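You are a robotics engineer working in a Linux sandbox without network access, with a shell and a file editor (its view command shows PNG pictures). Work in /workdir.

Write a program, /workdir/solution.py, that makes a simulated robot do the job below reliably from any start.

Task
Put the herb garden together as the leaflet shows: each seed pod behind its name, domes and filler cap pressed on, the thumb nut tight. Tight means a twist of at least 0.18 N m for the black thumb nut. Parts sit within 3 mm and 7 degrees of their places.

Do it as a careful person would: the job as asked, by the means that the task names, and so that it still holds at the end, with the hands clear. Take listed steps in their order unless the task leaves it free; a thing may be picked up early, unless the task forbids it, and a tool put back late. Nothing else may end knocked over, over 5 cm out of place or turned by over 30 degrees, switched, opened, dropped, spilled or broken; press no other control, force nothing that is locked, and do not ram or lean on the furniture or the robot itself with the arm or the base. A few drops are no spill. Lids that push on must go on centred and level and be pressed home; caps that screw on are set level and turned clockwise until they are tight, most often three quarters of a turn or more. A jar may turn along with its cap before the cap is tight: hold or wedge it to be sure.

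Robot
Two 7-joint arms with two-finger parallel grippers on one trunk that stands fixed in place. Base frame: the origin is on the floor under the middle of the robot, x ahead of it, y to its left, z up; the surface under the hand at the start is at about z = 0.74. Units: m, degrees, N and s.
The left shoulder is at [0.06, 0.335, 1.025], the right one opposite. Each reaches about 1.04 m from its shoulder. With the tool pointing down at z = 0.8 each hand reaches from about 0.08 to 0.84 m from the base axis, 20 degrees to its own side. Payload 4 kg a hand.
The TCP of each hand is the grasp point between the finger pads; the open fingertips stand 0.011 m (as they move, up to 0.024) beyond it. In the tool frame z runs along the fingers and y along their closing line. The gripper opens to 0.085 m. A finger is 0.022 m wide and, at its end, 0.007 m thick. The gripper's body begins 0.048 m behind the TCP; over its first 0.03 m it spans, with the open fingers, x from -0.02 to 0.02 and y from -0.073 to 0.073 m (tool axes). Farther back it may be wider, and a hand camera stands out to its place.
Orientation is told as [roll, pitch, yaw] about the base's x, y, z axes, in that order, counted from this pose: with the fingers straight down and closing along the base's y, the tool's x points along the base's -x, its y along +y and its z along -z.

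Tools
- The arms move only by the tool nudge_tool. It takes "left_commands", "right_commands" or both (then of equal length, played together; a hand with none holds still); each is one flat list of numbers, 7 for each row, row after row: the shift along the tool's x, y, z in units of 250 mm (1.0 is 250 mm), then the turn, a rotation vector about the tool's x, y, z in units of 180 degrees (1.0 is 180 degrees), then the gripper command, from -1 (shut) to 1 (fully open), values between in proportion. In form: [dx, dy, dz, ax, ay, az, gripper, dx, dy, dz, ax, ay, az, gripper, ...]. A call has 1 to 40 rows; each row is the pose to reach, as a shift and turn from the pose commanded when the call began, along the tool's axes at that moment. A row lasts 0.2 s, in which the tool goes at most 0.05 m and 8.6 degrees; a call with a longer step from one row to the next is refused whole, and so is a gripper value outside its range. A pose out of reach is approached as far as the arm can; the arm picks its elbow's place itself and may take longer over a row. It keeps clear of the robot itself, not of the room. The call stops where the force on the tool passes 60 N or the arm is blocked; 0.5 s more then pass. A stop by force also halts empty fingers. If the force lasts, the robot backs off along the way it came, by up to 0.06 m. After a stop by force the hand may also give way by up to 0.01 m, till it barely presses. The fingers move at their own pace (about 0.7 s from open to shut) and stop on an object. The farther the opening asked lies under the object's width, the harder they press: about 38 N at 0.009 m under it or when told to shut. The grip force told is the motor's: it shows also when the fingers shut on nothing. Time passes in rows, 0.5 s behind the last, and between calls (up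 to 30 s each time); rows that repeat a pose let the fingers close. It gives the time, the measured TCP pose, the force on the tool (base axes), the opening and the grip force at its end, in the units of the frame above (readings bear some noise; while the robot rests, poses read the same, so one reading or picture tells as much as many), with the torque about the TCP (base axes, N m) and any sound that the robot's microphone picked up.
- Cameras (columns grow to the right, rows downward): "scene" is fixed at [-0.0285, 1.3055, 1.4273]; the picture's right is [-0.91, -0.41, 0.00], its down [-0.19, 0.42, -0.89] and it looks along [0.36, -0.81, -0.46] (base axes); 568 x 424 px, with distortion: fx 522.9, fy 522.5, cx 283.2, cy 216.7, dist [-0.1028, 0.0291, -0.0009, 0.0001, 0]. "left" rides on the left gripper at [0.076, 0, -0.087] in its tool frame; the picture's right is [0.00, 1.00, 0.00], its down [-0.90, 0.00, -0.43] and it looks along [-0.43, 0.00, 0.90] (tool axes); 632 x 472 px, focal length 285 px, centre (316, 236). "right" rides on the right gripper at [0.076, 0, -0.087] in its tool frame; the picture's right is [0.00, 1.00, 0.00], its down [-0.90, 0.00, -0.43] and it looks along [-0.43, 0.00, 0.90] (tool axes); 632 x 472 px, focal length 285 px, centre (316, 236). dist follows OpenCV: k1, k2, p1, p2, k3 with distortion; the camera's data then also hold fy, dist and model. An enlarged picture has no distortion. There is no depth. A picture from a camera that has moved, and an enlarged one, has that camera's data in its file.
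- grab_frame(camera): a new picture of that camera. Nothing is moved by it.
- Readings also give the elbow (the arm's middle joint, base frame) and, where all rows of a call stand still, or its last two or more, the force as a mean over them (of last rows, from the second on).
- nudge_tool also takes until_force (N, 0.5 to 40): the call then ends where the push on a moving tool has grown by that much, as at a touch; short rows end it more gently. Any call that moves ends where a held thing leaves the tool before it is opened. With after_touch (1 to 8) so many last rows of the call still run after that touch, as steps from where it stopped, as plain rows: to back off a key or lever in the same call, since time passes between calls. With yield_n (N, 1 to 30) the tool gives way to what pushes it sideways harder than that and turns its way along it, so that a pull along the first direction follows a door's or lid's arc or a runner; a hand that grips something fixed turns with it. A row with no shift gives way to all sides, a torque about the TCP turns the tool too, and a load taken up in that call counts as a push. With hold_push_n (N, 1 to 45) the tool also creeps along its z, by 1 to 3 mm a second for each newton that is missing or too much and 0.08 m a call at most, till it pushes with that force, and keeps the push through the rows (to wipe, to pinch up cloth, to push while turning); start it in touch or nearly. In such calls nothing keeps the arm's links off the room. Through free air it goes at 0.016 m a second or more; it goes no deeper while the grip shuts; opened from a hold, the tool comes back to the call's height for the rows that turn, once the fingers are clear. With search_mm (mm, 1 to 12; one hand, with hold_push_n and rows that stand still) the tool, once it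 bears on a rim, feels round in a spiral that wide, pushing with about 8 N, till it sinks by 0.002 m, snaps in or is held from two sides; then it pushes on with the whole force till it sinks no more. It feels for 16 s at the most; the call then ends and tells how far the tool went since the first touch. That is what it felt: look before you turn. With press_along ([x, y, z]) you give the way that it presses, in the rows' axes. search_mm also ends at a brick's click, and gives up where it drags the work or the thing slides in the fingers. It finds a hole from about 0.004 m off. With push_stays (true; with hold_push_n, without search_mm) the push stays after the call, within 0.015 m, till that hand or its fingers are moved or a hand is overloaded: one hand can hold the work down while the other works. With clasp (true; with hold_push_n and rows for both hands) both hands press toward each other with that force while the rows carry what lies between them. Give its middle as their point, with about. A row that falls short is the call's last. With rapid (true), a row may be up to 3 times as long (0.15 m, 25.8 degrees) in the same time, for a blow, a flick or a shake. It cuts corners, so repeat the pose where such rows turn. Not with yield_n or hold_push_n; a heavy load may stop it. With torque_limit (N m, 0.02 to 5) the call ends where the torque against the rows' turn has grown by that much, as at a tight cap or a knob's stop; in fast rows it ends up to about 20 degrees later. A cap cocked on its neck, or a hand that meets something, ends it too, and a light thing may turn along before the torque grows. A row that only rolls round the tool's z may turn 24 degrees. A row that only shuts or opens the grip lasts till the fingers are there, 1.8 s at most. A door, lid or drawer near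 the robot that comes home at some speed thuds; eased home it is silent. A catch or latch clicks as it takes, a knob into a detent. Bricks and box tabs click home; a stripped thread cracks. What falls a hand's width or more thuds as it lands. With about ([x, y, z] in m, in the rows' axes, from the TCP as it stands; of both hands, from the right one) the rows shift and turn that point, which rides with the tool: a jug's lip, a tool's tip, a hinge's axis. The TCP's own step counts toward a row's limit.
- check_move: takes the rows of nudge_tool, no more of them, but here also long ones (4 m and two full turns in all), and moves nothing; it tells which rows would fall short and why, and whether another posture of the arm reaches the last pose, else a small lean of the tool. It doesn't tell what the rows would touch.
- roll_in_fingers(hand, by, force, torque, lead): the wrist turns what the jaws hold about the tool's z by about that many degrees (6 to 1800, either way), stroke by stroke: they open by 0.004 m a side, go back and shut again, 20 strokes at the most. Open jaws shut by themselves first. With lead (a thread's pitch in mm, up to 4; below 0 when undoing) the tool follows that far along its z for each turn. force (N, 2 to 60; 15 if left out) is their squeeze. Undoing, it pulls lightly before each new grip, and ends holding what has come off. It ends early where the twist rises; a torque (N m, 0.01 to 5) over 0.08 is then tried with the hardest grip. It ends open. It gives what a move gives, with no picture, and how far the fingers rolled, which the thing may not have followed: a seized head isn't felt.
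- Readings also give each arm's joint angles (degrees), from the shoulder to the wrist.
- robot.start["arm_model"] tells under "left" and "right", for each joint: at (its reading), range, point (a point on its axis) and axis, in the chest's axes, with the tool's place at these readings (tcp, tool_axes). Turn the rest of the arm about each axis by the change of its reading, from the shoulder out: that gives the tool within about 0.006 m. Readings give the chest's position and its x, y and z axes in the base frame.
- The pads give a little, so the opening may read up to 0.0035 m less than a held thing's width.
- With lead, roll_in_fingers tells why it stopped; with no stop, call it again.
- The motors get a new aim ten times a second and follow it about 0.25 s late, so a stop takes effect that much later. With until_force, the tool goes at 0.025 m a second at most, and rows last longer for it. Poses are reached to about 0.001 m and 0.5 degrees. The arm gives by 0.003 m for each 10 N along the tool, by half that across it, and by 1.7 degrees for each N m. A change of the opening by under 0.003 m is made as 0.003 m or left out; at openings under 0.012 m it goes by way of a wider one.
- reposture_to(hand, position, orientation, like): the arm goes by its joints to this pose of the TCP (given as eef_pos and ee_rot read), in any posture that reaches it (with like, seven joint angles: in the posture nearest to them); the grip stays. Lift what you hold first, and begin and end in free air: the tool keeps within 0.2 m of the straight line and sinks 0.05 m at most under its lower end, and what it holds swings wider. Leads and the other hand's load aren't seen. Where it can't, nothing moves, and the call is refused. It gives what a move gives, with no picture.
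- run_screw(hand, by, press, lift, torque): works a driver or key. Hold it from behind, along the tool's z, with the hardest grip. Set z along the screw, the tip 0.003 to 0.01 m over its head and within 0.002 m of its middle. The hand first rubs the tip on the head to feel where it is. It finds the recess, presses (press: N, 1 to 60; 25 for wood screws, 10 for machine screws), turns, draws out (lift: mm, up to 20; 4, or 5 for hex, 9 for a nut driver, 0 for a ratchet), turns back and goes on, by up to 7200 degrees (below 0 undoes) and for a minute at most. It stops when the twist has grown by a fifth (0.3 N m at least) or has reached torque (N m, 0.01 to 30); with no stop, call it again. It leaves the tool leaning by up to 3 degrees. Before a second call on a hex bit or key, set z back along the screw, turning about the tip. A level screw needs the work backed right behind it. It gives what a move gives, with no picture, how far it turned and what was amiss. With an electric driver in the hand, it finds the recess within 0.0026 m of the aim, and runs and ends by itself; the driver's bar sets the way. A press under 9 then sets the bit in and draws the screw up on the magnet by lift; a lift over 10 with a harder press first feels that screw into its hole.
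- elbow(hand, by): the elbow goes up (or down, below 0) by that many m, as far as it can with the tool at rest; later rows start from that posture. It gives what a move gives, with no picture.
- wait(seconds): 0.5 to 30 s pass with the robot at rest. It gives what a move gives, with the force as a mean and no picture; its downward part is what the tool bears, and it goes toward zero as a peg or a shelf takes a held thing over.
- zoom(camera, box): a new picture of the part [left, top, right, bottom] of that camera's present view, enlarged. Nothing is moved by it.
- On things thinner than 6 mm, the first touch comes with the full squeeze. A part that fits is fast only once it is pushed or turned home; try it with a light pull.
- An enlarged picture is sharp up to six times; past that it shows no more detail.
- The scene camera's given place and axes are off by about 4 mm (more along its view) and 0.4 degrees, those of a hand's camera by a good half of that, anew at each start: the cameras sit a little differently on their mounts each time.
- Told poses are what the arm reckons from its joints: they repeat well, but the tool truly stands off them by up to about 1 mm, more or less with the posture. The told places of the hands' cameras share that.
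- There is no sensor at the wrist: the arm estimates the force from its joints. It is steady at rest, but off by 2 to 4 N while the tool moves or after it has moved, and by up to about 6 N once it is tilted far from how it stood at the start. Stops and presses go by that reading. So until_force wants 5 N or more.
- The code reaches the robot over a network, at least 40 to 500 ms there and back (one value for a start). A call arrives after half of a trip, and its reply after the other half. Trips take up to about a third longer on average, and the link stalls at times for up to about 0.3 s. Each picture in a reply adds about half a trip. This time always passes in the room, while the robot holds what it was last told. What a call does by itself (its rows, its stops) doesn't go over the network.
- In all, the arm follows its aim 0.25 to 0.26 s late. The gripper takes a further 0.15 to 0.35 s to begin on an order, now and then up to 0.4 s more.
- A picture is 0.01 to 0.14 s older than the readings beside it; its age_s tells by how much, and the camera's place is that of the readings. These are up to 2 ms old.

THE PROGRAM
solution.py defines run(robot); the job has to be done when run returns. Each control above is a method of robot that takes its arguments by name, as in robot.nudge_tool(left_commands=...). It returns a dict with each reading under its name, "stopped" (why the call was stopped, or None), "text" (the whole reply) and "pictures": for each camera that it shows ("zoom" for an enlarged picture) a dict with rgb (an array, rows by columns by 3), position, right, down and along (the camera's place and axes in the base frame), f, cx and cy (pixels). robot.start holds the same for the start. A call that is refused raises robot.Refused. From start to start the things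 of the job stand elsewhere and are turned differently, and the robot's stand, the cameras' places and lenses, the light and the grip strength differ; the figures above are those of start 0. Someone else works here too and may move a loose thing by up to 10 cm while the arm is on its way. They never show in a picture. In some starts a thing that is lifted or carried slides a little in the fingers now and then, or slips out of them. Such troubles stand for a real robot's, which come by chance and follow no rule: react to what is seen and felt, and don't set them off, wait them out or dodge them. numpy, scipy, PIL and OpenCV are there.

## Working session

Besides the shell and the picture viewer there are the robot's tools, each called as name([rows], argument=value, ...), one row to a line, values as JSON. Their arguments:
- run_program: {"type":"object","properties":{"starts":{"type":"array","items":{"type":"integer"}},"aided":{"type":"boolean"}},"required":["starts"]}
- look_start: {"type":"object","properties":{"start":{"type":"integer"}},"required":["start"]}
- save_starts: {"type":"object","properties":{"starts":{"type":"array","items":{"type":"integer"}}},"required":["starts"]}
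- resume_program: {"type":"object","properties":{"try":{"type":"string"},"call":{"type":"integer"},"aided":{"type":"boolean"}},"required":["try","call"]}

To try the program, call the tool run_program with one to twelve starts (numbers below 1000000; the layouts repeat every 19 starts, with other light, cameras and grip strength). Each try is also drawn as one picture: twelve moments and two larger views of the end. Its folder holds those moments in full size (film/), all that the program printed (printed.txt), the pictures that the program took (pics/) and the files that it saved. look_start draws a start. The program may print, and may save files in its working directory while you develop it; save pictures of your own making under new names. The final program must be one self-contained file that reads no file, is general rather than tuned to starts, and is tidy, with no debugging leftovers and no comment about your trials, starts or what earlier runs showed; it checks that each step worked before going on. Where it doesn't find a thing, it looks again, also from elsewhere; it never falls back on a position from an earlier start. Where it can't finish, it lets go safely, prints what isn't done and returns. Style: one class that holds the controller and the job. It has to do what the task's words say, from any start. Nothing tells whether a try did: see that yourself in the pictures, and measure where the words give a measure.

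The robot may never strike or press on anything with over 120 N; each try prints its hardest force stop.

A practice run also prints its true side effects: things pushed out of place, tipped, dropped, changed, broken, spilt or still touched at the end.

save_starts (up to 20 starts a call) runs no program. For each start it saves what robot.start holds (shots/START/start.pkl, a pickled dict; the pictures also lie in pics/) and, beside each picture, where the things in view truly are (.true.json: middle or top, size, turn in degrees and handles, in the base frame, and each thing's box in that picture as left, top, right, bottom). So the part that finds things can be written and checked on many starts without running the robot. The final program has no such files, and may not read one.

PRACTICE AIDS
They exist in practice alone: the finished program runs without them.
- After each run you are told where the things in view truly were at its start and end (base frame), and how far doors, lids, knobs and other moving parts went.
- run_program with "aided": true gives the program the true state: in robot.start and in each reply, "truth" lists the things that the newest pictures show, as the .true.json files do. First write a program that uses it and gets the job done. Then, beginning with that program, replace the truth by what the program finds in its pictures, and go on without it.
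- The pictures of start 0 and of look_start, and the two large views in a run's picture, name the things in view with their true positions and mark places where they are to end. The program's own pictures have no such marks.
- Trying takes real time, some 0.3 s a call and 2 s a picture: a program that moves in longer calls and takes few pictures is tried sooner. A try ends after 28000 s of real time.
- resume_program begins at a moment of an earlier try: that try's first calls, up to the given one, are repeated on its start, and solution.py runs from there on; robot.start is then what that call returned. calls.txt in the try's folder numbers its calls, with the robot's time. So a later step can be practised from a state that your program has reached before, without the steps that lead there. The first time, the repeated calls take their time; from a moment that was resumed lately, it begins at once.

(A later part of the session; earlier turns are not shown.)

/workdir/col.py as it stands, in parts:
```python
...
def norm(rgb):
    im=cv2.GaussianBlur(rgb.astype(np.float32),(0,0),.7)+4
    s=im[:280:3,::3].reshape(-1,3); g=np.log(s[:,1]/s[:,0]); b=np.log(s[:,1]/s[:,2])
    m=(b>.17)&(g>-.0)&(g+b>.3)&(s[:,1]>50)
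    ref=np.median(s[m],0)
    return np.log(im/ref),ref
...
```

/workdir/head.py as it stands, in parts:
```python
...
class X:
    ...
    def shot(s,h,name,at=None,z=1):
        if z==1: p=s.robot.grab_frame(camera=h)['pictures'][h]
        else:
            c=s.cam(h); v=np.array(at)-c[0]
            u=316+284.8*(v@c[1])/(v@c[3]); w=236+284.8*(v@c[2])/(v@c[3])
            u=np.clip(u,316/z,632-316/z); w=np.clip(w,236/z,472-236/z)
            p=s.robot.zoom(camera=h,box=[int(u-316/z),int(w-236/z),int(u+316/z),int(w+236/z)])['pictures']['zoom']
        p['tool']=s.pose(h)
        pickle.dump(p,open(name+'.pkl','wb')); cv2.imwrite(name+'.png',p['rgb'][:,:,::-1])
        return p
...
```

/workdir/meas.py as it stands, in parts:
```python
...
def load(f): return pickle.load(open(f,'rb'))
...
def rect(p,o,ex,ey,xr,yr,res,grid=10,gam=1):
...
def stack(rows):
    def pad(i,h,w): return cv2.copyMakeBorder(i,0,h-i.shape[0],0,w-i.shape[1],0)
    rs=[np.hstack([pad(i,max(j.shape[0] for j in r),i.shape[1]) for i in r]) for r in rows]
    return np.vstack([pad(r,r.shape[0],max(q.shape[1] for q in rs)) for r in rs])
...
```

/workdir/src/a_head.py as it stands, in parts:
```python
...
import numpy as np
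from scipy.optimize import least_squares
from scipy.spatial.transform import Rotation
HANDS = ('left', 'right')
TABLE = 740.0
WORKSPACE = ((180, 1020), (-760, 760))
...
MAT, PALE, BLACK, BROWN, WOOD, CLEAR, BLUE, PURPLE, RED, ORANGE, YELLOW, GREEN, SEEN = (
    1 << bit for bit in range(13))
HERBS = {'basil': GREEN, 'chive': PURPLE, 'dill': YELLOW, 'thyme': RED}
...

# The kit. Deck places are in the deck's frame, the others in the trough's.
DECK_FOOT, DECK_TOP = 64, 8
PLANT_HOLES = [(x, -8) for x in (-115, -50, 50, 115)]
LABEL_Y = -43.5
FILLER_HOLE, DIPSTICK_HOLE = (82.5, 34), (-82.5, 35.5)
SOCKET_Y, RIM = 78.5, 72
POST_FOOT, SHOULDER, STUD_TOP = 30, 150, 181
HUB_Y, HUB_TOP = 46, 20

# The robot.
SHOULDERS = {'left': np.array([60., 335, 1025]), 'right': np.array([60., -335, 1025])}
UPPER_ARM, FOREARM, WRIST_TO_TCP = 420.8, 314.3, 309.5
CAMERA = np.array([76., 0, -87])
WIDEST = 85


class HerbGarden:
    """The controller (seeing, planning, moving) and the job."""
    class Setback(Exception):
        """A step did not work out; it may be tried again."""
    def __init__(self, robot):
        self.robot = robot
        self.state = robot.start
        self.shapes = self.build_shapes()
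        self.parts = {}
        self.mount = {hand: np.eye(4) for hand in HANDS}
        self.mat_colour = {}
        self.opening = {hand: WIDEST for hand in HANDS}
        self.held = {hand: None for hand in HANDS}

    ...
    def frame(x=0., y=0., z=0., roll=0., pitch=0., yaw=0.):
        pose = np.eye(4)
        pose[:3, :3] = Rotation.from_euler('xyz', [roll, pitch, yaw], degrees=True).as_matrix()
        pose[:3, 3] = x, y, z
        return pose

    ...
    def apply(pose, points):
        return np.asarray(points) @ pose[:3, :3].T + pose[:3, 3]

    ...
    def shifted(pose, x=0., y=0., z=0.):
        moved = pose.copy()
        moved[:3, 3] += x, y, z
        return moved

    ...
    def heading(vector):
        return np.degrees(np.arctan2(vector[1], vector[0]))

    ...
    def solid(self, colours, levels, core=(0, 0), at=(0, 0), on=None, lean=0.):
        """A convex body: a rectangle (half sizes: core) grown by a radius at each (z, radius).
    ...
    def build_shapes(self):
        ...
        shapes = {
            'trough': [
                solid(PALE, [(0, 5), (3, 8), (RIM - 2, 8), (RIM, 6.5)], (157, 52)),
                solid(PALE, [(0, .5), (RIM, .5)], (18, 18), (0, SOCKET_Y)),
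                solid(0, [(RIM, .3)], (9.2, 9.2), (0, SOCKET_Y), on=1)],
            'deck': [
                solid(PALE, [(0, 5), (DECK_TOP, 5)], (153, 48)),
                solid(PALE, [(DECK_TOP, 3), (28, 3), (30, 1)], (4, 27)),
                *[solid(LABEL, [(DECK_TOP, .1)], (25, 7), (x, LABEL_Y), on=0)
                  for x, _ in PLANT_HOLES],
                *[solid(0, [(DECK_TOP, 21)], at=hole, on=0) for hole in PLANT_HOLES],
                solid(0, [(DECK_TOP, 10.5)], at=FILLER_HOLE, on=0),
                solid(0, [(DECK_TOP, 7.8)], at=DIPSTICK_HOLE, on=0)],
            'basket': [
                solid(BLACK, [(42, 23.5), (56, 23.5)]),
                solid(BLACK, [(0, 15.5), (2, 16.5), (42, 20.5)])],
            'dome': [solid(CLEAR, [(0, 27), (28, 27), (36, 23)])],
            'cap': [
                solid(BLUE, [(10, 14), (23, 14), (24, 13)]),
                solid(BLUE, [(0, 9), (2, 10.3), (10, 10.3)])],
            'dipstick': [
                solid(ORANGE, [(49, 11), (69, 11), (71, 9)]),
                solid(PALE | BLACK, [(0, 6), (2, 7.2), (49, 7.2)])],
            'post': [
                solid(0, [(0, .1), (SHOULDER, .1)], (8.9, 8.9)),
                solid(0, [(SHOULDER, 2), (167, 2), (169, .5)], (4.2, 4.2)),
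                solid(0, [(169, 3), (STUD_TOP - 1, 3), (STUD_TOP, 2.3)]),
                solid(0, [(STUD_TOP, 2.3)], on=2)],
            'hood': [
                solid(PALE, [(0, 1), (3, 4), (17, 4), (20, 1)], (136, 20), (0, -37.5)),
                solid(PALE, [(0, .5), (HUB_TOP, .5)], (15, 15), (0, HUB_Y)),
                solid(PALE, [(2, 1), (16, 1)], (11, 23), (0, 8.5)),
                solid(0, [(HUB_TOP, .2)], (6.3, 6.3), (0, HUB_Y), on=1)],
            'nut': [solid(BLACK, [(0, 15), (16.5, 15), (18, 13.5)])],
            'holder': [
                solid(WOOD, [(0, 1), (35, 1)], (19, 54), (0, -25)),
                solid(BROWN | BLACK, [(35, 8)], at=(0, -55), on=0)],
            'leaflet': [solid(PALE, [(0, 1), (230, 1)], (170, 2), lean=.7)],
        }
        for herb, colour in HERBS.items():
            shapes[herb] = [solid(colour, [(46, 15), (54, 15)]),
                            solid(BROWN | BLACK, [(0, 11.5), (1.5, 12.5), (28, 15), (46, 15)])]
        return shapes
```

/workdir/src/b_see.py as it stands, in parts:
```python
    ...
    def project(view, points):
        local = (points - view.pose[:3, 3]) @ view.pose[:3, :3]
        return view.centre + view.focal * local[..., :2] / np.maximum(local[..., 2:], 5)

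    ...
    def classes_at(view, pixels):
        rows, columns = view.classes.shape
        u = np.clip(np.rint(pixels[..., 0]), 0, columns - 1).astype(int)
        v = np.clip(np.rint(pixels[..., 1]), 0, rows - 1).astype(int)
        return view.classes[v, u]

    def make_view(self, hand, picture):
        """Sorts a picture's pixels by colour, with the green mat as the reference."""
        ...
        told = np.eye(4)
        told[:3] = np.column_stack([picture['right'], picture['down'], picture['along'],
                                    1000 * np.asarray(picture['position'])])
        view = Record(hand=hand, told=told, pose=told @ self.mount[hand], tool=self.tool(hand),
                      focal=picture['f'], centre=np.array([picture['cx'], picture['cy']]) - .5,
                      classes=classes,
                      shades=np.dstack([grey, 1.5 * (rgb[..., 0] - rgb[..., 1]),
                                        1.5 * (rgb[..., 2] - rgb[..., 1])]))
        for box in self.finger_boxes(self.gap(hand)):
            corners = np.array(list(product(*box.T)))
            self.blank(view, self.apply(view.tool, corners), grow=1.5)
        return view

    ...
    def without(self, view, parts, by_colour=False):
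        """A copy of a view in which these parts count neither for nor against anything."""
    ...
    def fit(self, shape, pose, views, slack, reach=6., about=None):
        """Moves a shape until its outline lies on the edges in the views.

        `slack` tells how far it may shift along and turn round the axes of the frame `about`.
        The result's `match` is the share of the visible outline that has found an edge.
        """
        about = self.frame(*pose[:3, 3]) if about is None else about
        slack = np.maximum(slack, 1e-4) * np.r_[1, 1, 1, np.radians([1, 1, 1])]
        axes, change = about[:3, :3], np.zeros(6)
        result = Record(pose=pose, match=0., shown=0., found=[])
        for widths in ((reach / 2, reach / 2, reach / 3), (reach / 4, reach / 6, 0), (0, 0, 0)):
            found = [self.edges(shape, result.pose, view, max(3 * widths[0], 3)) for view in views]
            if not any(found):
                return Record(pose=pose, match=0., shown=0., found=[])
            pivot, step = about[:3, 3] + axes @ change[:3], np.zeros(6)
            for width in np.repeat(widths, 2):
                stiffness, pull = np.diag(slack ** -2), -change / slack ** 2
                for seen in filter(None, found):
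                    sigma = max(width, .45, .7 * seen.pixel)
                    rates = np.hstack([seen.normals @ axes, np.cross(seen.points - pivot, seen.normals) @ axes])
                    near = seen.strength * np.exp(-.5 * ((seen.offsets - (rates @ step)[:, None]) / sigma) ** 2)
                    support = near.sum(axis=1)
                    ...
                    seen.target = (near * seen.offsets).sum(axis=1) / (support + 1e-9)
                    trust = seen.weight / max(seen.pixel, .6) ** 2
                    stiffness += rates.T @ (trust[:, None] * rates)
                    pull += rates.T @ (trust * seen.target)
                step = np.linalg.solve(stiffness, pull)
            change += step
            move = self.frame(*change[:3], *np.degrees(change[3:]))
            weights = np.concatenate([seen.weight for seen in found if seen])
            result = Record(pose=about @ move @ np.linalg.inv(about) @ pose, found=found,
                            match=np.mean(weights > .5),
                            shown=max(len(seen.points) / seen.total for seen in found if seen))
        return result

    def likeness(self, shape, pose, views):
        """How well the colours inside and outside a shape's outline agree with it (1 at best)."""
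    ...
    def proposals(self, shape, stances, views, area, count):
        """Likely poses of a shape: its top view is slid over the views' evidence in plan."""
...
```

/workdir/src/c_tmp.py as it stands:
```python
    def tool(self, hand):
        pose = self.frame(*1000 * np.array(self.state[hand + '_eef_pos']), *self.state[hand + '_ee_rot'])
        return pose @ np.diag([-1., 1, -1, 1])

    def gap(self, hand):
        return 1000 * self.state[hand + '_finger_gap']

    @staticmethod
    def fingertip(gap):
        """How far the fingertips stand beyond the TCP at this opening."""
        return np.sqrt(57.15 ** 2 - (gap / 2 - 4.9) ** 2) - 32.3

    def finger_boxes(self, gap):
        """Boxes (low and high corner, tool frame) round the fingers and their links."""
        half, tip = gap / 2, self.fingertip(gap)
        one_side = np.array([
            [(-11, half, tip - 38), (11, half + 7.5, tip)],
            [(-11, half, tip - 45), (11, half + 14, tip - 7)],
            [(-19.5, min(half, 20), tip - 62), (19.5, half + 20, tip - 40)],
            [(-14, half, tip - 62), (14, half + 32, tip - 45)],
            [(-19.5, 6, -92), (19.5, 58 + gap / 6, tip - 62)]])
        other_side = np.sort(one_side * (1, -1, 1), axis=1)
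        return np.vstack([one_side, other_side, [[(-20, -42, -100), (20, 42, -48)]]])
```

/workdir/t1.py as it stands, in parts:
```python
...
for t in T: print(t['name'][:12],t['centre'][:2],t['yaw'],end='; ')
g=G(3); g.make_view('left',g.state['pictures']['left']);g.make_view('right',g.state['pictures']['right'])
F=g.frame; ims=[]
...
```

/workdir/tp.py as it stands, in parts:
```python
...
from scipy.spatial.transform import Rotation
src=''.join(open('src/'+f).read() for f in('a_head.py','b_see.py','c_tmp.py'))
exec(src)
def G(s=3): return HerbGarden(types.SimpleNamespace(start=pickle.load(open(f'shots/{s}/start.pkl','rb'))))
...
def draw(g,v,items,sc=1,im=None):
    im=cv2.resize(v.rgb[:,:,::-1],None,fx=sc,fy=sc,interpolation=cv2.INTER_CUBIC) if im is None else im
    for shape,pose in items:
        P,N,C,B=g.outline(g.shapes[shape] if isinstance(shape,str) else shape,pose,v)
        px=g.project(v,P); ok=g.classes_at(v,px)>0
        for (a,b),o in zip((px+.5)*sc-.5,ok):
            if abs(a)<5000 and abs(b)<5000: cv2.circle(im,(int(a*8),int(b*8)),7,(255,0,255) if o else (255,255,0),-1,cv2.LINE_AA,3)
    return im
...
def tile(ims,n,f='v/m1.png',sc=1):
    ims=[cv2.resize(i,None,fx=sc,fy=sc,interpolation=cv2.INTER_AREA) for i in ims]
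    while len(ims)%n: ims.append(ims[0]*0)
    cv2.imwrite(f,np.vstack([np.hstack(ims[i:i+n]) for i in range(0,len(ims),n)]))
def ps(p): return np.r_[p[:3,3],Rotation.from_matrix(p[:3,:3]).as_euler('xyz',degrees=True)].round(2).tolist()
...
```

View /workdir/v/m1.png

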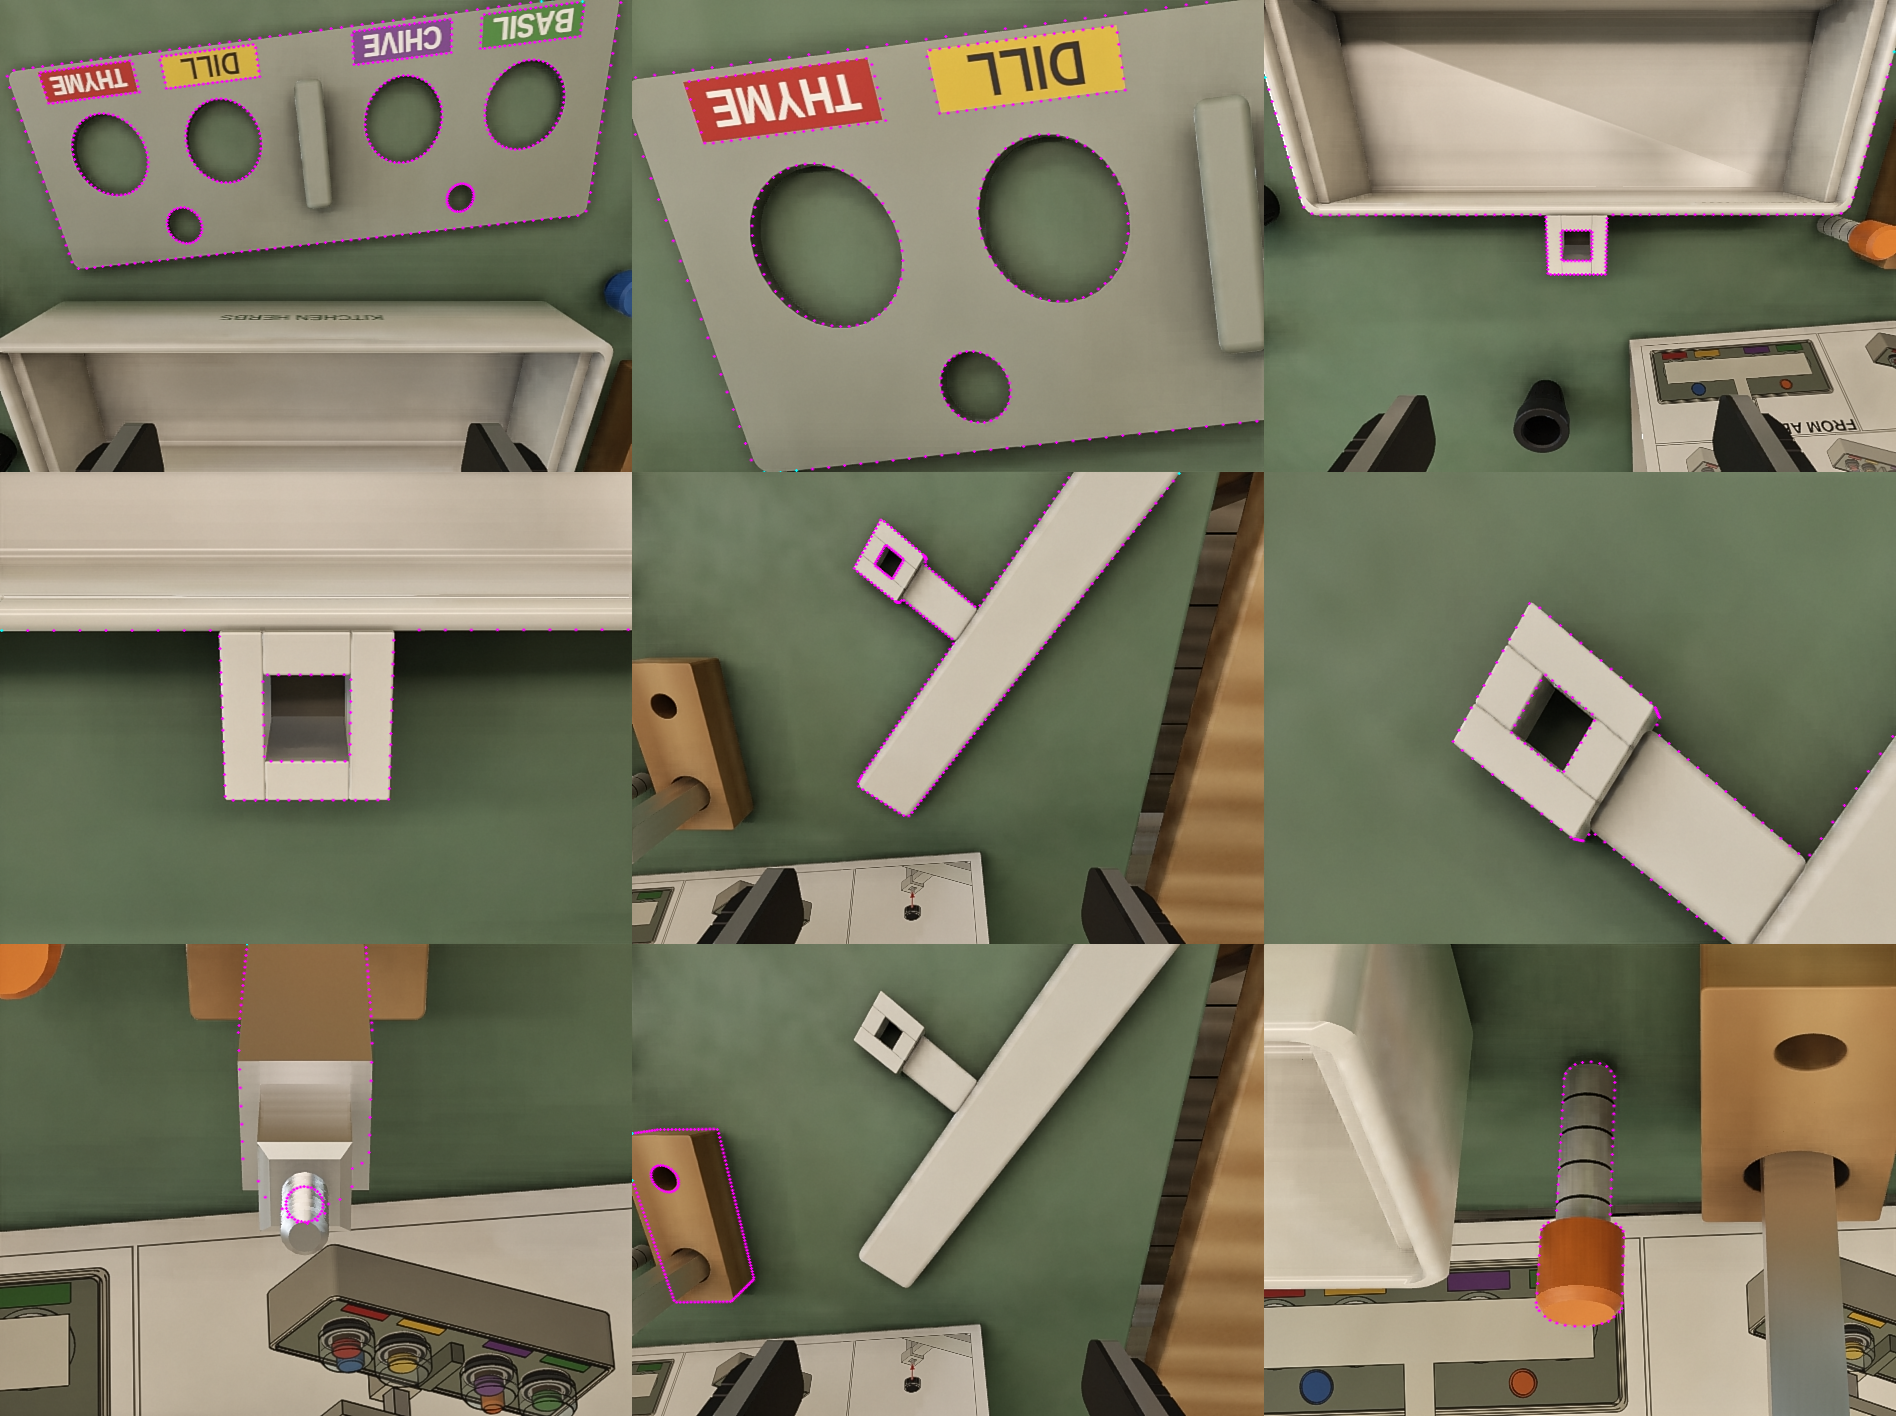

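```bash
cd /workdir; cut -c1-210 runs/011_start3/printed.txt | head -50; python3 - <<'E'
from meas import *
p=load('runs/007_start3/a7.pkl'); q=load('runs/003_start3/hood_a.pkl'); d=load('runs/003_start3/dip_b.pkl'); r=load('runs/003_start3/all_b.pkl'); s=load('runs/007_start3/a5.pkl')
o=[.62,.295,.775]
ims=[rect(x,o,[1,0,0],[0,1,0],(-100,50),(-45,45),.35) for x in(p,q,s)]
ims2=[cv2.resize(x['rgb'][:,:,::-1],None,fx=.68,fy=.68) for x in (r,load('runs/003_start3/s1.pkl'),load('runs/003_start3/s2.pkl'))]
cv2.imwrite('v/m1.png',stack([ims,ims2]))
for x in(p,q,s): print(x['position'])
E
```

```text
-311.1 156.5 [0.621, 0.0459, 0.972] [0.6, -0.2, -69.4] [-0.4, 0.6, 2.0] [-0.15, -0.11, 0.27] -119.6 0.0412 0.0  []
290 164.3 [0.6217, 0.045, 0.9711] [-0.3, -0.6, 0.5] [0.1, 0.6, -1.9] [-0.21, -0.16, 0.15] 133.2 0.0296 26.4  []
-283.1 171.1 [0.6208, 0.0449, 0.9715] [0.8, -0.1, -76.5] [-0.6, 0.9, -1.4] [-0.17, -0.08, 0.22] -111.0 0.0424 0.0  []
290 178.7 [0.6212, 0.0451, 0.9706] [-0.1, -0.8, -6.4] [-0.9, 1.0, -0.1] [-0.34, -0.08, 0.04] 140.0 0.0296 26.7  []
-289.9 186.2 [0.6212, 0.0452, 0.9709] [0.7, -0.2, -76.4] [-0.9, -0.7, -1.3] [0.01, -0.28, 0.09] -112.0 0.0424 0.0  []
290 196.1 [0.6219, 0.0447, 0.9693] [-0.1, -0.8, -6.7] [-1.1, -1.0, -0.4] [-0.14, -0.24, 0.1] 140.4 0.03 26.4  []
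-290.2 203.2 [0.6209, 0.0449, 0.9698] [0.9, -0.2, -76.1] [-0.8, 1.2, -0.5] [-0.28, -0.3, 0.12] -111.7 0.042 0.1  []
290 210.8 [0.6213, 0.0453, 0.9686] [-0.1, -0.7, -6.4] [0.7, -1.1, -0.3] [-0.02, -0.05, 0.21] 137.9 0.0296 26.1  []
-287.8 218.2 [0.6215, 0.0447, 0.9694] [0.7, -0.4, -78.2] [-0.8, 0.3, 0.4] [-0.09, -0.22, 0.16] -107.7 0.0424 0.1  []
290 220.9 [0.6217, 0.0449, 0.969] [0.7, -0.2, -85.9] [0.9, 1.0, 0.2] [-0.2, -0.09, -0.18] -101.6 0.0296 25.3 stopped in row 2 (left hand): the torque grew by the amount asked; the commanded pose is n []
  T herb trough [0.564, 0.045, 0.776] -90.0 0 [0.74, 0.812]
  T lamp post [0.623, 0.045, 0.861] -88.0 1 [0.77, 0.951]
  T white lamp hood [0.576, 0.046, 0.93] -91.0 1 [0.919, 0.94]
5 222.8 [0.6217, 0.0447, 0.969] [0.7, -0.1, -90.3] [1.1, -0.9, -0.3] [0.11, -0.01, 0.16] -97.4 0.0296 44.0  []
5 224.1 [0.6221, 0.0447, 0.969] [0.6, -0.1, -95.0] [-0.1, 0.2, -0.7] [-0.2, -0.23, 0.35] -93.2 0.0296 44.4  []
5 225.3 [0.6218, 0.0449, 0.969] [0.7, -0.1, -99.9] [4.2, 0.4, -0.2] [-0.2, 0.04, 0.45] -88.5 0.0296 43.4  []
5 226.6 [0.6219, 0.0449, 0.9689] [0.6, 0.1, -104.7] [2.4, -0.9, -0.2] [0.14, -0.23, 0.56] -84.1 0.0296 43.4  []
5 227.9 [0.6217, 0.0449, 0.9689] [0.8, 0.2, -109.9] [2.6, -1.0, -1.3] [-0.01, -0.24, 0.43] -79.1 0.0296 43.1  []
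5 229.2 [0.622, 0.0449, 0.9689] [0.9, 0.3, -114.7] [2.0, 0.1, -0.7] [0.01, -0.23, 0.52] -74.6 0.0296 42.8  []
5 230.5 [0.6219, 0.0451, 0.9689] [1.0, 0.4, -119.6] [2.3, 1.2, 0.2] [-0.28, -0.36, 0.58] -69.9 0.0296 43.3  []
5 231.8 [0.6217, 0.0445, 0.9688] [0.7, 0.4, -124.7] [2.5, 1.1, -1.0] [-0.23, -0.18, 0.48] -65.4 0.0296 43.5  []
5 233.0 [0.6217, 0.0441, 0.9686] [0.7, 0.3, -129.4] [1.6, 1.2, 1.1] [-0.28, -0.02, 0.72] -60.9 0.0292 43.9  []
  T herb trough [0.564, 0.045, 0.776] -90.0 0 [0.74, 0.812]
  T lamp post [0.623, 0.045, 0.861] -94.0 0 [0.77, 0.951]
  T white lamp hood [0.577, 0.051, 0.93] -97.0 0 [0.919, 0.94]
  T herb trough [0.564, 0.045, 0.776] -90.0 0 [0.74, 0.812]
  T lamp post [0.622, 0.045, 0.861] -90.0 1 [0.77, 0.951]
  T white lamp hood [0.574, 0.048, 0.929] -94.0 1 [0.917, 0.941]
[0.6952 0.2943 1.066 ]
[0.5008 0.4788 1.0387]
[0.6562 0.1262 0.9827]
```

View /workdir/v/m1.png

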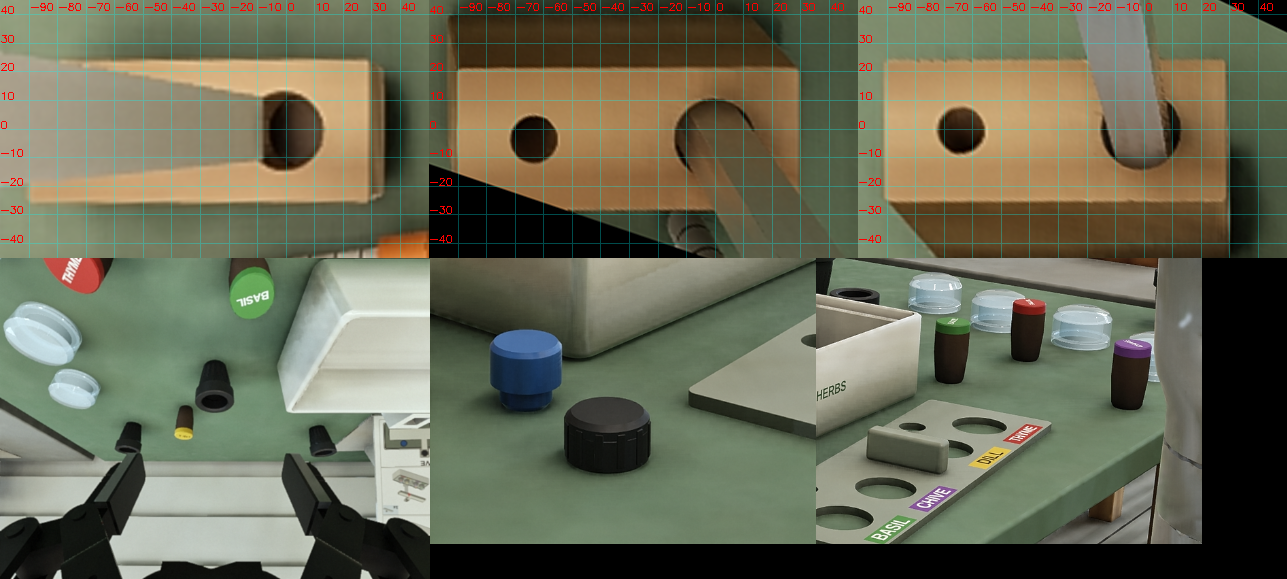

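```bash
cd /workdir/src; rm c_tmp.py; python3 - <<'E'
s=open('a_head.py').read()
s=s.replace("""            'holder': [
                solid(WOOD, [(0, 1), (35, 1)], (19, 54), (0, -25)),
                solid(BROWN | BLACK, [(35, 8)], at=(0, -55), on=0)],
""","""            'holder': [
                solid(WOOD, [(0, 1), (36, 1)], (24, 59), (0, -30)),
                solid(BROWN | BLACK, [(36, 8.3)], at=(0, -63), on=0)],
""")
s=s.replace("""                solid(0, [(STUD_TOP, 2.3)], on=2)],
""","""                solid(0, [(SHOULDER, .1)], (8.9, 8.9), on=0),
                solid(0, [(169, .1)], (4.7, 4.7), on=1),
                solid(0, [(STUD_TOP, 2.3)], on=2)],
""").replace("solid(0, [(SHOULDER, 2), (167, 2), (169, .5)], (4.2, 4.2)),","solid(0, [(SHOULDER, 1.5), (167.5, 1.5), (169, .1)], (4.7, 4.7)),")
s=s.replace("PLANT_HOLES = [(x, -8) for x in (-115, -50, 50, 115)]","PLANT_HOLES = [(x, -7.9) for x in (-116, -50.4, 50.4, 116)]").replace("LABEL_Y = -43.5","LABEL_Y = -43.9").replace("(82.5, 34), (-82.5, 35.5)","(83, 34.1), (-83, 36)").replace("(DECK_TOP, 21)]","(DECK_TOP, 21.2)]").replace("(25, 7), (x, LABEL_Y)","(24.8, 6.8), (x, LABEL_Y)")
s=s.replace("""# The robot.
""","""# How each kind is held: its width, the height of the fingertips on it, the point between the
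# pads, how far the jaws are driven under its width, and the turns of the jaws that suit it.
ANY_TURN = range(0, 360, 15)
GRIPS = {
    'deck': Record(width=14, tip=11, pinch=(0, 0, 24), squeeze=12, turns=(90, 270)),
    'basket': Record(width=47, tip=44, pinch=(0, 0, 53), squeeze=3.5, turns=ANY_TURN),
    'dome': Record(width=54, tip=7, pinch=(0, 0, 22), squeeze=2.5, turns=ANY_TURN),
    'cap': Record(width=28, tip=12, pinch=(0, 0, 21), squeeze=4, turns=ANY_TURN),
    'dipstick': Record(width=22, tip=52, pinch=(0, 0, 65), squeeze=4, turns=ANY_TURN),
    'post': Record(width=18, tip=120, pinch=(0, 0, 137), squeeze=12, turns=(0, 90, 180, 270)),
    'hood': Record(width=24, tip=2.5, pinch=(0, 4, 13), squeeze=12, turns=(270, 90)),
    'nut': Record(width=30, tip=4, pinch=(0, 0, 13), squeeze=4, turns=ANY_TURN),
    **{herb: Record(width=30, tip=42, pinch=(0, 0, 51), squeeze=3.5, turns=ANY_TURN) for herb in HERBS},
}

# The robot.
DOWN = np.diag([-1., 1, -1, 1])
""")
s=s.replace("""        return shapes

""","""        shapes['seated deck'] = [solid(0, [(DECK_TOP, 5)], (153, 48)), *shapes['deck'][1:]]
        return shapes

""")
open('a_head.py','w').write(s)
s=open('b_see.py').read()
s=s.replace("result = Record(pose=pose, match=0., shown=0., found=[])","result = Record(pose=pose)").replace("return Record(pose=pose, match=0., shown=0., found=[])","return Record(pose=pose, match=0., shown=0.)")
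s=s.replace("""@ pose, found=found,
                            match=np.mean(weights > .5),""","""@ pose, match=np.mean(weights > .5),""")
s=s.replace("for box in self.finger_boxes(self.gap(hand)):","for box in self.hand_boxes(self.gap(hand))[:11]:")
open('b_see.py','w').write(s)
E
cat > c_find.py <<'E'
    # ---------------------------------------------------------------- finding things

    def look(self, hand, at=None, field=None):
        """A new view from a hand's camera, enlarged round a point if a field width is given."""
        if field is None:
            return self.make_view(hand, self.call('grab_frame', camera=hand)['pictures'][hand])
        wide = self.robot.start['pictures'][hand]
        size = np.array(wide['rgb'].shape[1::-1])
        camera = Record(pose=self.tool(hand) @ CAMERA, focal=wide['f'], centre=size / 2)
        distance = np.linalg.norm(at - camera.pose[:3, 3])
        half = size / 2 * np.clip(field * camera.focal / distance / size[1], 1 / 5, 1)
        middle = np.clip(self.project(camera, np.asarray(at)), half, size - half)
        box = [int(round(edge)) for edge in (*(middle - half), *(middle + half))]
        return self.make_view(hand, self.call('zoom', camera=hand, box=box)['pictures']['zoom'])

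    def find(self, kind, views, area=WORKSPACE):
        """The pose of the most likely thing of a kind that is not yet known, or None."""
        shape = self.shapes[kind]
        turns = (0,) if kind in ROUND else range(0, 360, 4)
        stances = [self.frame(z=TABLE, yaw=turn) for turn in turns]
        best, best_score = None, .4
        for pose in self.proposals(shape, stances, views, area, 5):
            pose = self.fit(shape, pose, views, (10, 10, 0, 0, 0, 0 if kind in ROUND else 5), 10).pose
            score = self.likeness(shape, pose, views)
            if score > best_score:
                best, best_score = pose, score
        return best

    def missing(self):
        known = [part.kind for part in self.parts]
        return [kind for kind, count in KIT.items() for _ in range(count - known.count(kind))]

    def take_stock(self, views, kinds):
        """Adds the things of these kinds that the views show to the known parts."""
        views = [self.without(view, self.parts, by_colour=True) for view in views]
        for kind in kinds:
            pose = self.find(kind, views)
            if pose is not None:
                new = [Record(kind=kind, pose=pose, place=None)]
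                if kind == 'holder':
                    new.append(Record(kind='post', pose=self.shifted(pose, z=HOLDER_FLOOR), place=None))
                self.parts += new
                views = [self.without(view, new, by_colour=True) for view in views]

    def overview(self, hand, spots):
        """Views from high over these (x, y to the hand's own side, lean), for either hand."""
        views = []
        for x, y, lean in spots:
            spot = np.array([x, y * np.sign(SHOULDERS[hand][1]), TABLE + 360])
            yaw = self.heading(spot - SHOULDERS[hand]) + 180
            self.travel(hand, self.within_reach(hand, self.tool_pose(*spot, 0, lean, yaw)), WIDEST)
            views.append(self.look(hand))
        return views

    def survey(self):
        """Finds everything on the table and calibrates both cameras on the way."""
        views = [self.make_view(hand, self.robot.start['pictures'][hand]) for hand in HANDS]
        views += self.overview('right', SURVEY_SPOTS) + self.overview('left', SURVEY_SPOTS)
        self.complete(views, LARGE)
        for hand in HANDS:
            views += self.calibrate(hand)
        for view in views:
            view.pose = view.told @ self.mount[view.hand]
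        for part in self.parts:
            if part.kind != 'post':
                part.pose = self.fit(self.shapes[part.kind], part.pose, views, (5, 5, 0, 0, 0, 3)).pose
        self.complete(views, KIT)

    def complete(self, views, kinds):
        """Looks for what is missing of these kinds, from other places too if need be."""
        for hand, spots in ((None, ()), *product(HANDS, (OTHER_SPOTS,))):
            wanted = [kind for kind in self.missing() if kind in kinds]
            if wanted:
                views += self.overview(hand, spots)
                self.take_stock(views, wanted)

    def calibrate(self, hand):
        """Finds how the camera sits on the hand from views of the deck at two turns and heights."""
        deck = self.part('deck')
        probes = np.array(list(product((-100, 100), (-50, 50), (DECK_TOP,))), float)
        views, sights = [], []
        for yaw, height in ((180, 380), (180, 190), (0, 190)):
            pose = self.tool_pose(*deck.pose[:2, 3], TABLE + height, yaw=yaw)
            self.travel(hand, self.within_reach(hand, pose @ self.frame(-76 + height / 8, 0, 87)), WIDEST)
            views.append(self.look(hand))
            result = self.fit(self.shapes['deck'], deck.pose, views[-1:], (9, 9, 4, .5, .5, 3), 10)
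            if result.match < .7:
                raise self.Setback('the deck was not seen well enough to calibrate on')
            sights.append(self.apply(np.linalg.inv(views[-1].pose) @ result.pose, probes))

        def misfit(x):
            truth = self.apply(deck.pose @ self.frame(x[6], x[7], yaw=x[8]), probes)
            errors = [self.apply(view.told @ self.frame(*x[:6]), sight) - truth
                      for view, sight in zip(views, sights)]
            return np.r_[np.ravel(np.array(errors) * (1, 1, .5)) / .6, x[:3] / 2.5, x[3:6] / .25]

        solution = least_squares(misfit, np.zeros(9))
        self.mount[hand] = self.frame(*solution.x[:6])
        return views

    def part(self, kind):
        for part in self.parts:
            if part.kind == kind:
                return part
        raise self.Setback(f'no {kind} was found')

    def settle(self):
        """Lets the seated parts follow what they sit on."""
        for part in self.seated:
            part.pose = part.place.base.pose @ part.place.pose

    def locate(self, part, view):
        """Measures a loose part in a close view; False if it is not where it was thought to be."""
        slack = (8, 8, 0, 0, 0, 0 if part.kind in ROUND else 4)
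        result = self.fit(self.shapes[part.kind], part.pose, [view], slack, 4 if part.kind == 'post' else 7)
        if result.match < .6 or result.shown < .3:
            return False
        if part.kind != 'post' and self.likeness(self.shapes[part.kind], result.pose, [view]) < .3:
            return False
        part.pose = result.pose
        return True

    def relocate(self, part, view):
        """Looks for a loose part that has gone from its place: near by first, then everywhere."""
        self.parts.remove(part)
        area = [(middle - 150, middle + 150) for middle in part.pose[:2, 3]]
        pose = self.find(part.kind, [self.without(view, self.parts, by_colour=True)], area)
        if pose is None:
            raise self.Setback(f'the {part.kind} is no longer where it was')
        part.pose = pose
        self.parts.append(part)

    def locate_base(self, hand, place, view):
        """Measures, with the part in hand, the thing that it goes on."""
        base = place.base
        others = [part for part in self.parts if part.place and part.kind not in ('deck', 'hood', base.kind)]
        view = self.without(view, others + [self.held[hand].part])
        if base.kind == 'deck':
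            result = self.fit(self.shapes['seated deck'], base.pose, [view], (6, 6, 0, 0, 0, 2))
        elif base.kind == 'trough':
            result = self.fit(self.shapes['trough'], base.pose, [view], (6, 6, 0, 0, 0, 2))
        elif base.kind == 'post':
            result = self.fit(self.shapes['post'], base.pose, [view], (3, 3, 0, 0, 0, 2), 5)
        else:
            result = self.fit(self.shapes['hood'][1::2], base.pose, [view], (3, 3, 1, 2, 2, 2), 5,
                              base.pose @ self.frame(0, HUB_Y, HUB_TOP))
        if result.match < .5 or result.shown < .15:
            raise self.Setback(f'the {base.kind} is not where it was')
        if base.kind == 'deck':
            self.part('trough').pose = result.pose @ np.linalg.inv(base.place.pose)
        elif base.place:
            base.place.pose = np.linalg.inv(base.place.base.pose) @ result.pose
        base.pose = result.pose
        self.settle()

    def locate_held(self, hand, view):
        """Measures how the part sits in the fingers now."""
        hold = self.held[hand]
        part = hold.part
        about = view.tool.copy()
        about[:3, 3] = self.apply(view.tool @ hold.pose, GRIPS[part.kind].pinch)
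        result = self.fit(self.shapes[part.kind], view.tool @ hold.pose, [view], (1, .5, .3, .2, .3, .3), 4, about)
        if result.match > .5:
            hold.pose = np.linalg.inv(view.tool) @ result.pose
        part.pose = view.tool @ hold.pose

E
cat > d_move.py <<'E'
    # ---------------------------------------------------------------- the arms

    def call(self, control, **arguments):
        try:
            reply = getattr(self.robot, control)(**arguments)
        except self.robot.Refused as refusal:
            raise self.Setback(f'{control} was refused: {refusal}') from refusal
        self.state = {**self.state, **reply}
        self.snaps += 'heard: snap' in reply['text']
        return reply

    def tool_pose(self, *coordinates, **angles):
        """A pose of the tool; with no roll and pitch its fingers point straight down."""
        return self.frame(*coordinates, **angles) @ DOWN

    def tool(self, hand):
        return self.tool_pose(*1000 * np.array(self.state[hand + '_eef_pos']), *self.state[hand + '_ee_rot'])

    def gap(self, hand):
        return 1000 * self.state[hand + '_finger_gap']

    @staticmethod
    def fingertip(gap):
        """How far the fingertips stand beyond the TCP at this opening."""
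        return np.sqrt(57.15 ** 2 - (gap / 2 - 4.9) ** 2) - 32.3

    def hand_boxes(self, gap):
        """Boxes (low and high corner, tool frame) round fingers and palm, then camera and wrist."""
        half, tip = gap / 2, self.fingertip(gap)
        finger = np.array([
            [(-11, half, tip - 38), (11, half + 7.5, tip)],
            [(-11, half, tip - 45), (11, half + 14, tip - 7)],
            [(-19.5, half, tip - 62), (19.5, half + 20, tip - 40)],
            [(-14, half, tip - 62), (14, half + 32, tip - 45)],
            [(-19.5, half / 2 + 4, -92), (19.5, 58 + gap / 6, tip - 62)]])
        rest = [[(-20, -42, -100), (20, 42, -48)], [(65, -14, -115), (97, 14, -78)],
                [(-55, -20, -120), (70, 20, -80)], [(-44, -44, -330), (44, 44, -98)],
                [(35, -46, -162), (80, 46, -138)]]
        return np.vstack([finger, np.sort(finger * (1, -1, 1), axis=1), rest])

    @staticmethod
    def wrist(hand, pose):
        return pose[:3, 3] - WRIST_TO_TCP * pose[:3, 2] - SHOULDERS[hand]

    def swing(self, hand, pose):
        """The hand's turn about the vertical, from 0 to 360 between the stops of its last joint."""
        return (self.heading(-pose[:3, 0]) - self.heading(self.wrist(hand, pose))) % 360

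    def strain(self, hand, pose):
        """How awkward a pose is for an arm: 0 when easy, infinite when out of reach."""
        wrist = self.wrist(hand, pose)
        span = np.linalg.norm(wrist)
        if not NEAREST < span < FARTHEST:
            return np.inf
        rise = np.arcsin(wrist[2] / span) - np.arccos(
            (span ** 2 + FOREARM ** 2 - UPPER_ARM ** 2) / (2 * span * FOREARM))
        outward = wrist[:2] / np.linalg.norm(wrist[:2])
        forearm = np.r_[np.cos(rise) * outward, np.sin(rise)] @ pose[:3, :3]
        bend = np.degrees(np.arccos(forearm[2]))
        from_stop = min(180 - abs(self.heading(forearm)), 180 - abs(self.swing(hand, pose) - 180))
        if not 15 < bend < 108 or from_stop < 15 or (pose[:2, :2] @ forearm[:2]) @ outward < 0:
            return np.inf
        return max(0, span - 690) / 20 + max(0, 50 - from_stop) / 15 + max(0, 30 - bend) / 10

    def within_reach(self, hand, pose):
        """The pose, drawn toward the shoulder or pushed away from it as far as the arm needs."""
        wrist = self.wrist(hand, pose)
        flat = np.linalg.norm(wrist[:2])
        near, far = np.sqrt(np.maximum(np.array([NEAREST, FARTHEST]) ** 2 - wrist[2] ** 2, 0))
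        return self.shifted(pose, *wrist[:2] * (np.clip(flat, near, far) / flat - 1))

    def line(self, hand, start, goal, step=40.):
        """Poses from start to goal, a row apart, turning the way that the last joint allows."""
        ends = np.array([np.r_[pose[:3, 3], Rotation.from_matrix((pose @ DOWN)[:3, :3]).as_euler('xyz', degrees=True)]
                         for pose in (start, goal)])
        turn = (ends[1, 5] - ends[0, 5] + 180) % 360 - 180
        if abs(turn) > 5 or np.linalg.norm(ends[1, :2] - ends[0, :2]) > 100:
            joint = self.state[hand + '_joint angles'][6] * np.sign(-SHOULDERS[hand][1]) + 180
            swing = joint + (self.swing(hand, start) - joint + 180) % 360 - 180
            turn = (self.swing(hand, goal) + self.heading(self.wrist(hand, goal))
                    - swing - self.heading(self.wrist(hand, start)))
        way = np.r_[ends[1, :5] - ends[0, :5], turn]
        count = int(max(np.linalg.norm(way[:3]) / step, np.linalg.norm(way[3:]) / 7.5)) + 1
        return [self.tool_pose(*ends[0] + way * (row + 1) / count) for row in range(count)]

    def nudge(self, hand, rows, **options):
        """Runs rows of (shift, rotation vector, opening); tells why the call stopped, if it did."""
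        numbers = [float(number) for shift, turn, opening in rows
                   for number in (*np.divide(shift, 250), *np.divide(turn, 180), 2 * opening / WIDEST - 1)]
        stop = self.call('nudge_tool', **{hand + '_commands': numbers}, **options)['stopped']
        self.opening[hand] = rows[-1][2]
        hold = self.held[hand]
        if hold and (self.gap(hand) < hold.gap - 1.8 or 'held thing left' in (stop or '')):
            self.held[hand] = None
            self.parts.remove(hold.part)
            raise self.Setback(f'the {hold.part.kind} slipped out of the fingers')
        return stop

    def follow(self, hand, poses, opening=None, **options):
        """Takes the tool through these poses, in as few calls as their rows allow."""
        opening = self.opening[hand] if opening is None else opening
        origin, poses = self.tool(hand), list(poses)
        while poses:
            rows, last, back = [], np.zeros(6), np.linalg.inv(origin)
            while poses and len(rows) < 38 and np.linalg.norm(last[3:]) < 150:
                origin = poses.pop(0)
                step = back @ origin
                row = np.r_[step[:3, 3], Rotation.from_matrix(step[:3, :3]).as_rotvec(degrees=True)]
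                count = int(max(np.linalg.norm(row[:3] - last[:3]) / 49, np.linalg.norm(row[3:] - last[3:]) / 8.5)) + 1
                rows += [(between[:3], between[3:], opening) for between in np.linspace(last, row, count + 1)[1:]]
                last = row
            stop = self.nudge(hand, rows, **options)
            if stop and not options:
                raise self.Setback(f'the {hand} hand was stopped: {stop}')
            if stop:
                return stop
        return None

    def move(self, hand, goal, step=30., opening=None, **options):
        path = [self.within_reach(hand, pose) for pose in self.line(hand, self.tool(hand), goal, step)]
        return self.follow(hand, path, opening, **options)

    def rise(self, hand, height):
        self.move(hand, self.shifted(self.tool(hand), z=height))

    def grip(self, hand, opening):
        self.nudge(hand, [((0, 0, 0), (0, 0, 0), max(opening, 0))])

    def lower(self, hand, goal, force=6):
        """Goes over the goal and down to it, till a touch; tells how far above it the tool ends."""
        above = self.shifted(goal, z=self.tool(hand)[2, 3] - goal[2, 3])
        path = self.line(hand, self.tool(hand), above, 4) + self.line(hand, above, goal, 5)
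        self.follow(hand, path, until_force=force)
        return self.tool(hand)[2, 3] - goal[2, 3]

    def push(self, hand, force, rows=8, **options):
        """Presses straight down with this force."""
        down = [float(value) for value in -self.tool(hand)[2, :3]]
        self.nudge(hand, [((0, 0, 0), (0, 0, 0), self.opening[hand])] * rows,
                   hold_push_n=force, press_along=down, **options)

    # ---------------------------------------------------------------- keeping clear

    def obstacles(self, *left_out):
        """Points on the surfaces of all known things but these and what the hands hold."""
        left_out = [*left_out, *(hold.part for hold in self.held.values() if hold)]
        return np.vstack([np.zeros((1, 3))] + [
            self.apply(part.pose, body.skin) for part in self.parts for body in self.shapes[part.kind]
            if body.on is None and not any(part is other for other in left_out)])

    @staticmethod
    def bottom(pose, boxes):
        return pose[2, 3] + np.minimum(*(boxes * pose[2, :3]).transpose(1, 0, 2)).sum(axis=1).min()

    def room(self, cloud, pose, boxes, below=30.):
        """The least distance from boxes at a pose to the points, but for those well below them."""
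        near = cloud[(cloud[:, 2] > self.bottom(pose, boxes) - below)
                     & (abs(cloud[:, :2] - pose[:2, 3]).max(axis=1) < 260)]
        local = np.float32((near - pose[:3, 3]) @ pose[:3, :3])[:, None]
        outside = np.maximum(np.maximum(np.float32(boxes[:, 0]) - local, local - np.float32(boxes[:, 1])), 0)
        return np.sqrt((outside ** 2).sum(axis=2).min(initial=900))

    def is_free(self, hand, pose, cloud, gap):
        """Whether hand and load pass here, well clear of what is known and over all small things."""
        bodies = [(pose, self.hand_boxes(gap))]
        hold = self.held[hand]
        if hold:
            bodies.append((pose @ hold.pose, np.array([[body.corners.min(axis=0), body.corners.max(axis=0)]
                                                       for body in self.shapes[hold.part.kind]])))
        return all(self.bottom(*body) > TABLE + 85 and self.room(cloud, *body) > 16 for body in bodies)

    def above(self, hand, pose, gap):
        """The lowest free pose over this one."""
        cloud = self.obstacles()
        for height in range(0, 400, 8):
            raised = self.within_reach(hand, self.shifted(pose, z=height))
            if self.is_free(hand, raised, cloud, gap):
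                return raised
        raise self.Setback('there is no room over the work')

    def travel(self, hand, goal, opening=None):
        """Goes up as far as needed, across and down to the goal, with the other hand out of the way."""
        other = HANDS[hand == 'left']
        if self.working == other:
            self.park(other)
        self.working = hand
        start, cloud = self.tool(hand), self.obstacles()
        gap = max(self.gap(hand), opening or 0)
        for height in np.arange(min(start[2, 3], goal[2, 3]), TABLE + 480, 15):
            first, second = (self.shifted(pose, z=max(0, height - pose[2, 3])) for pose in (start, goal))
            across = [self.within_reach(hand, pose) for pose in (first, *self.line(hand, first, second))]
            if all(self.is_free(hand, pose, cloud, gap) for pose in across):
                break
        else:
            raise self.Setback('there is no free way')
        if first[2, 3] > start[2, 3]:
            up = [self.within_reach(hand, pose) for pose in self.line(hand, start, first, 30)]
            if opening is not None and opening > self.opening[hand]:
                self.follow(hand, up)
                across = across[1:]
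            else:
                across = up + across
        else:
            across = across[1:]
        if second[2, 3] > goal[2, 3]:
            across += [self.within_reach(hand, pose) for pose in (second, *self.line(hand, second, goal, 25))]
        self.follow(hand, across, opening)
        error = np.linalg.inv(across[-1]) @ self.tool(hand)
        if np.linalg.norm(error[:3, 3]) > 12 or np.trace(error[:3, :3]) < 2.99:
            raise self.Setback(f'the {hand} arm fell short of its goal')

    def park(self, hand):
        side = np.sign(SHOULDERS[hand][1])
        spot = np.array([400, 520 * side, TABLE + 330])
        swing = np.clip(self.swing(hand, self.tool(hand)), 90, 270)
        self.travel(hand, self.tool_pose(*spot, yaw=self.heading(spot - SHOULDERS[hand]) + swing))
        self.working = None

E
cat > e_job.py <<'E'
    # ---------------------------------------------------------------- planning

    def grasp(self, part, turn, lean):
        """The tool's pose that holds a part, with the jaws at this turn and leaning about their line."""
        grip = GRIPS[part.kind]
        angle = np.radians(lean)
        bite = (grip.pinch[2] - grip.tip - 11 * abs(np.sin(angle))) / np.cos(angle)
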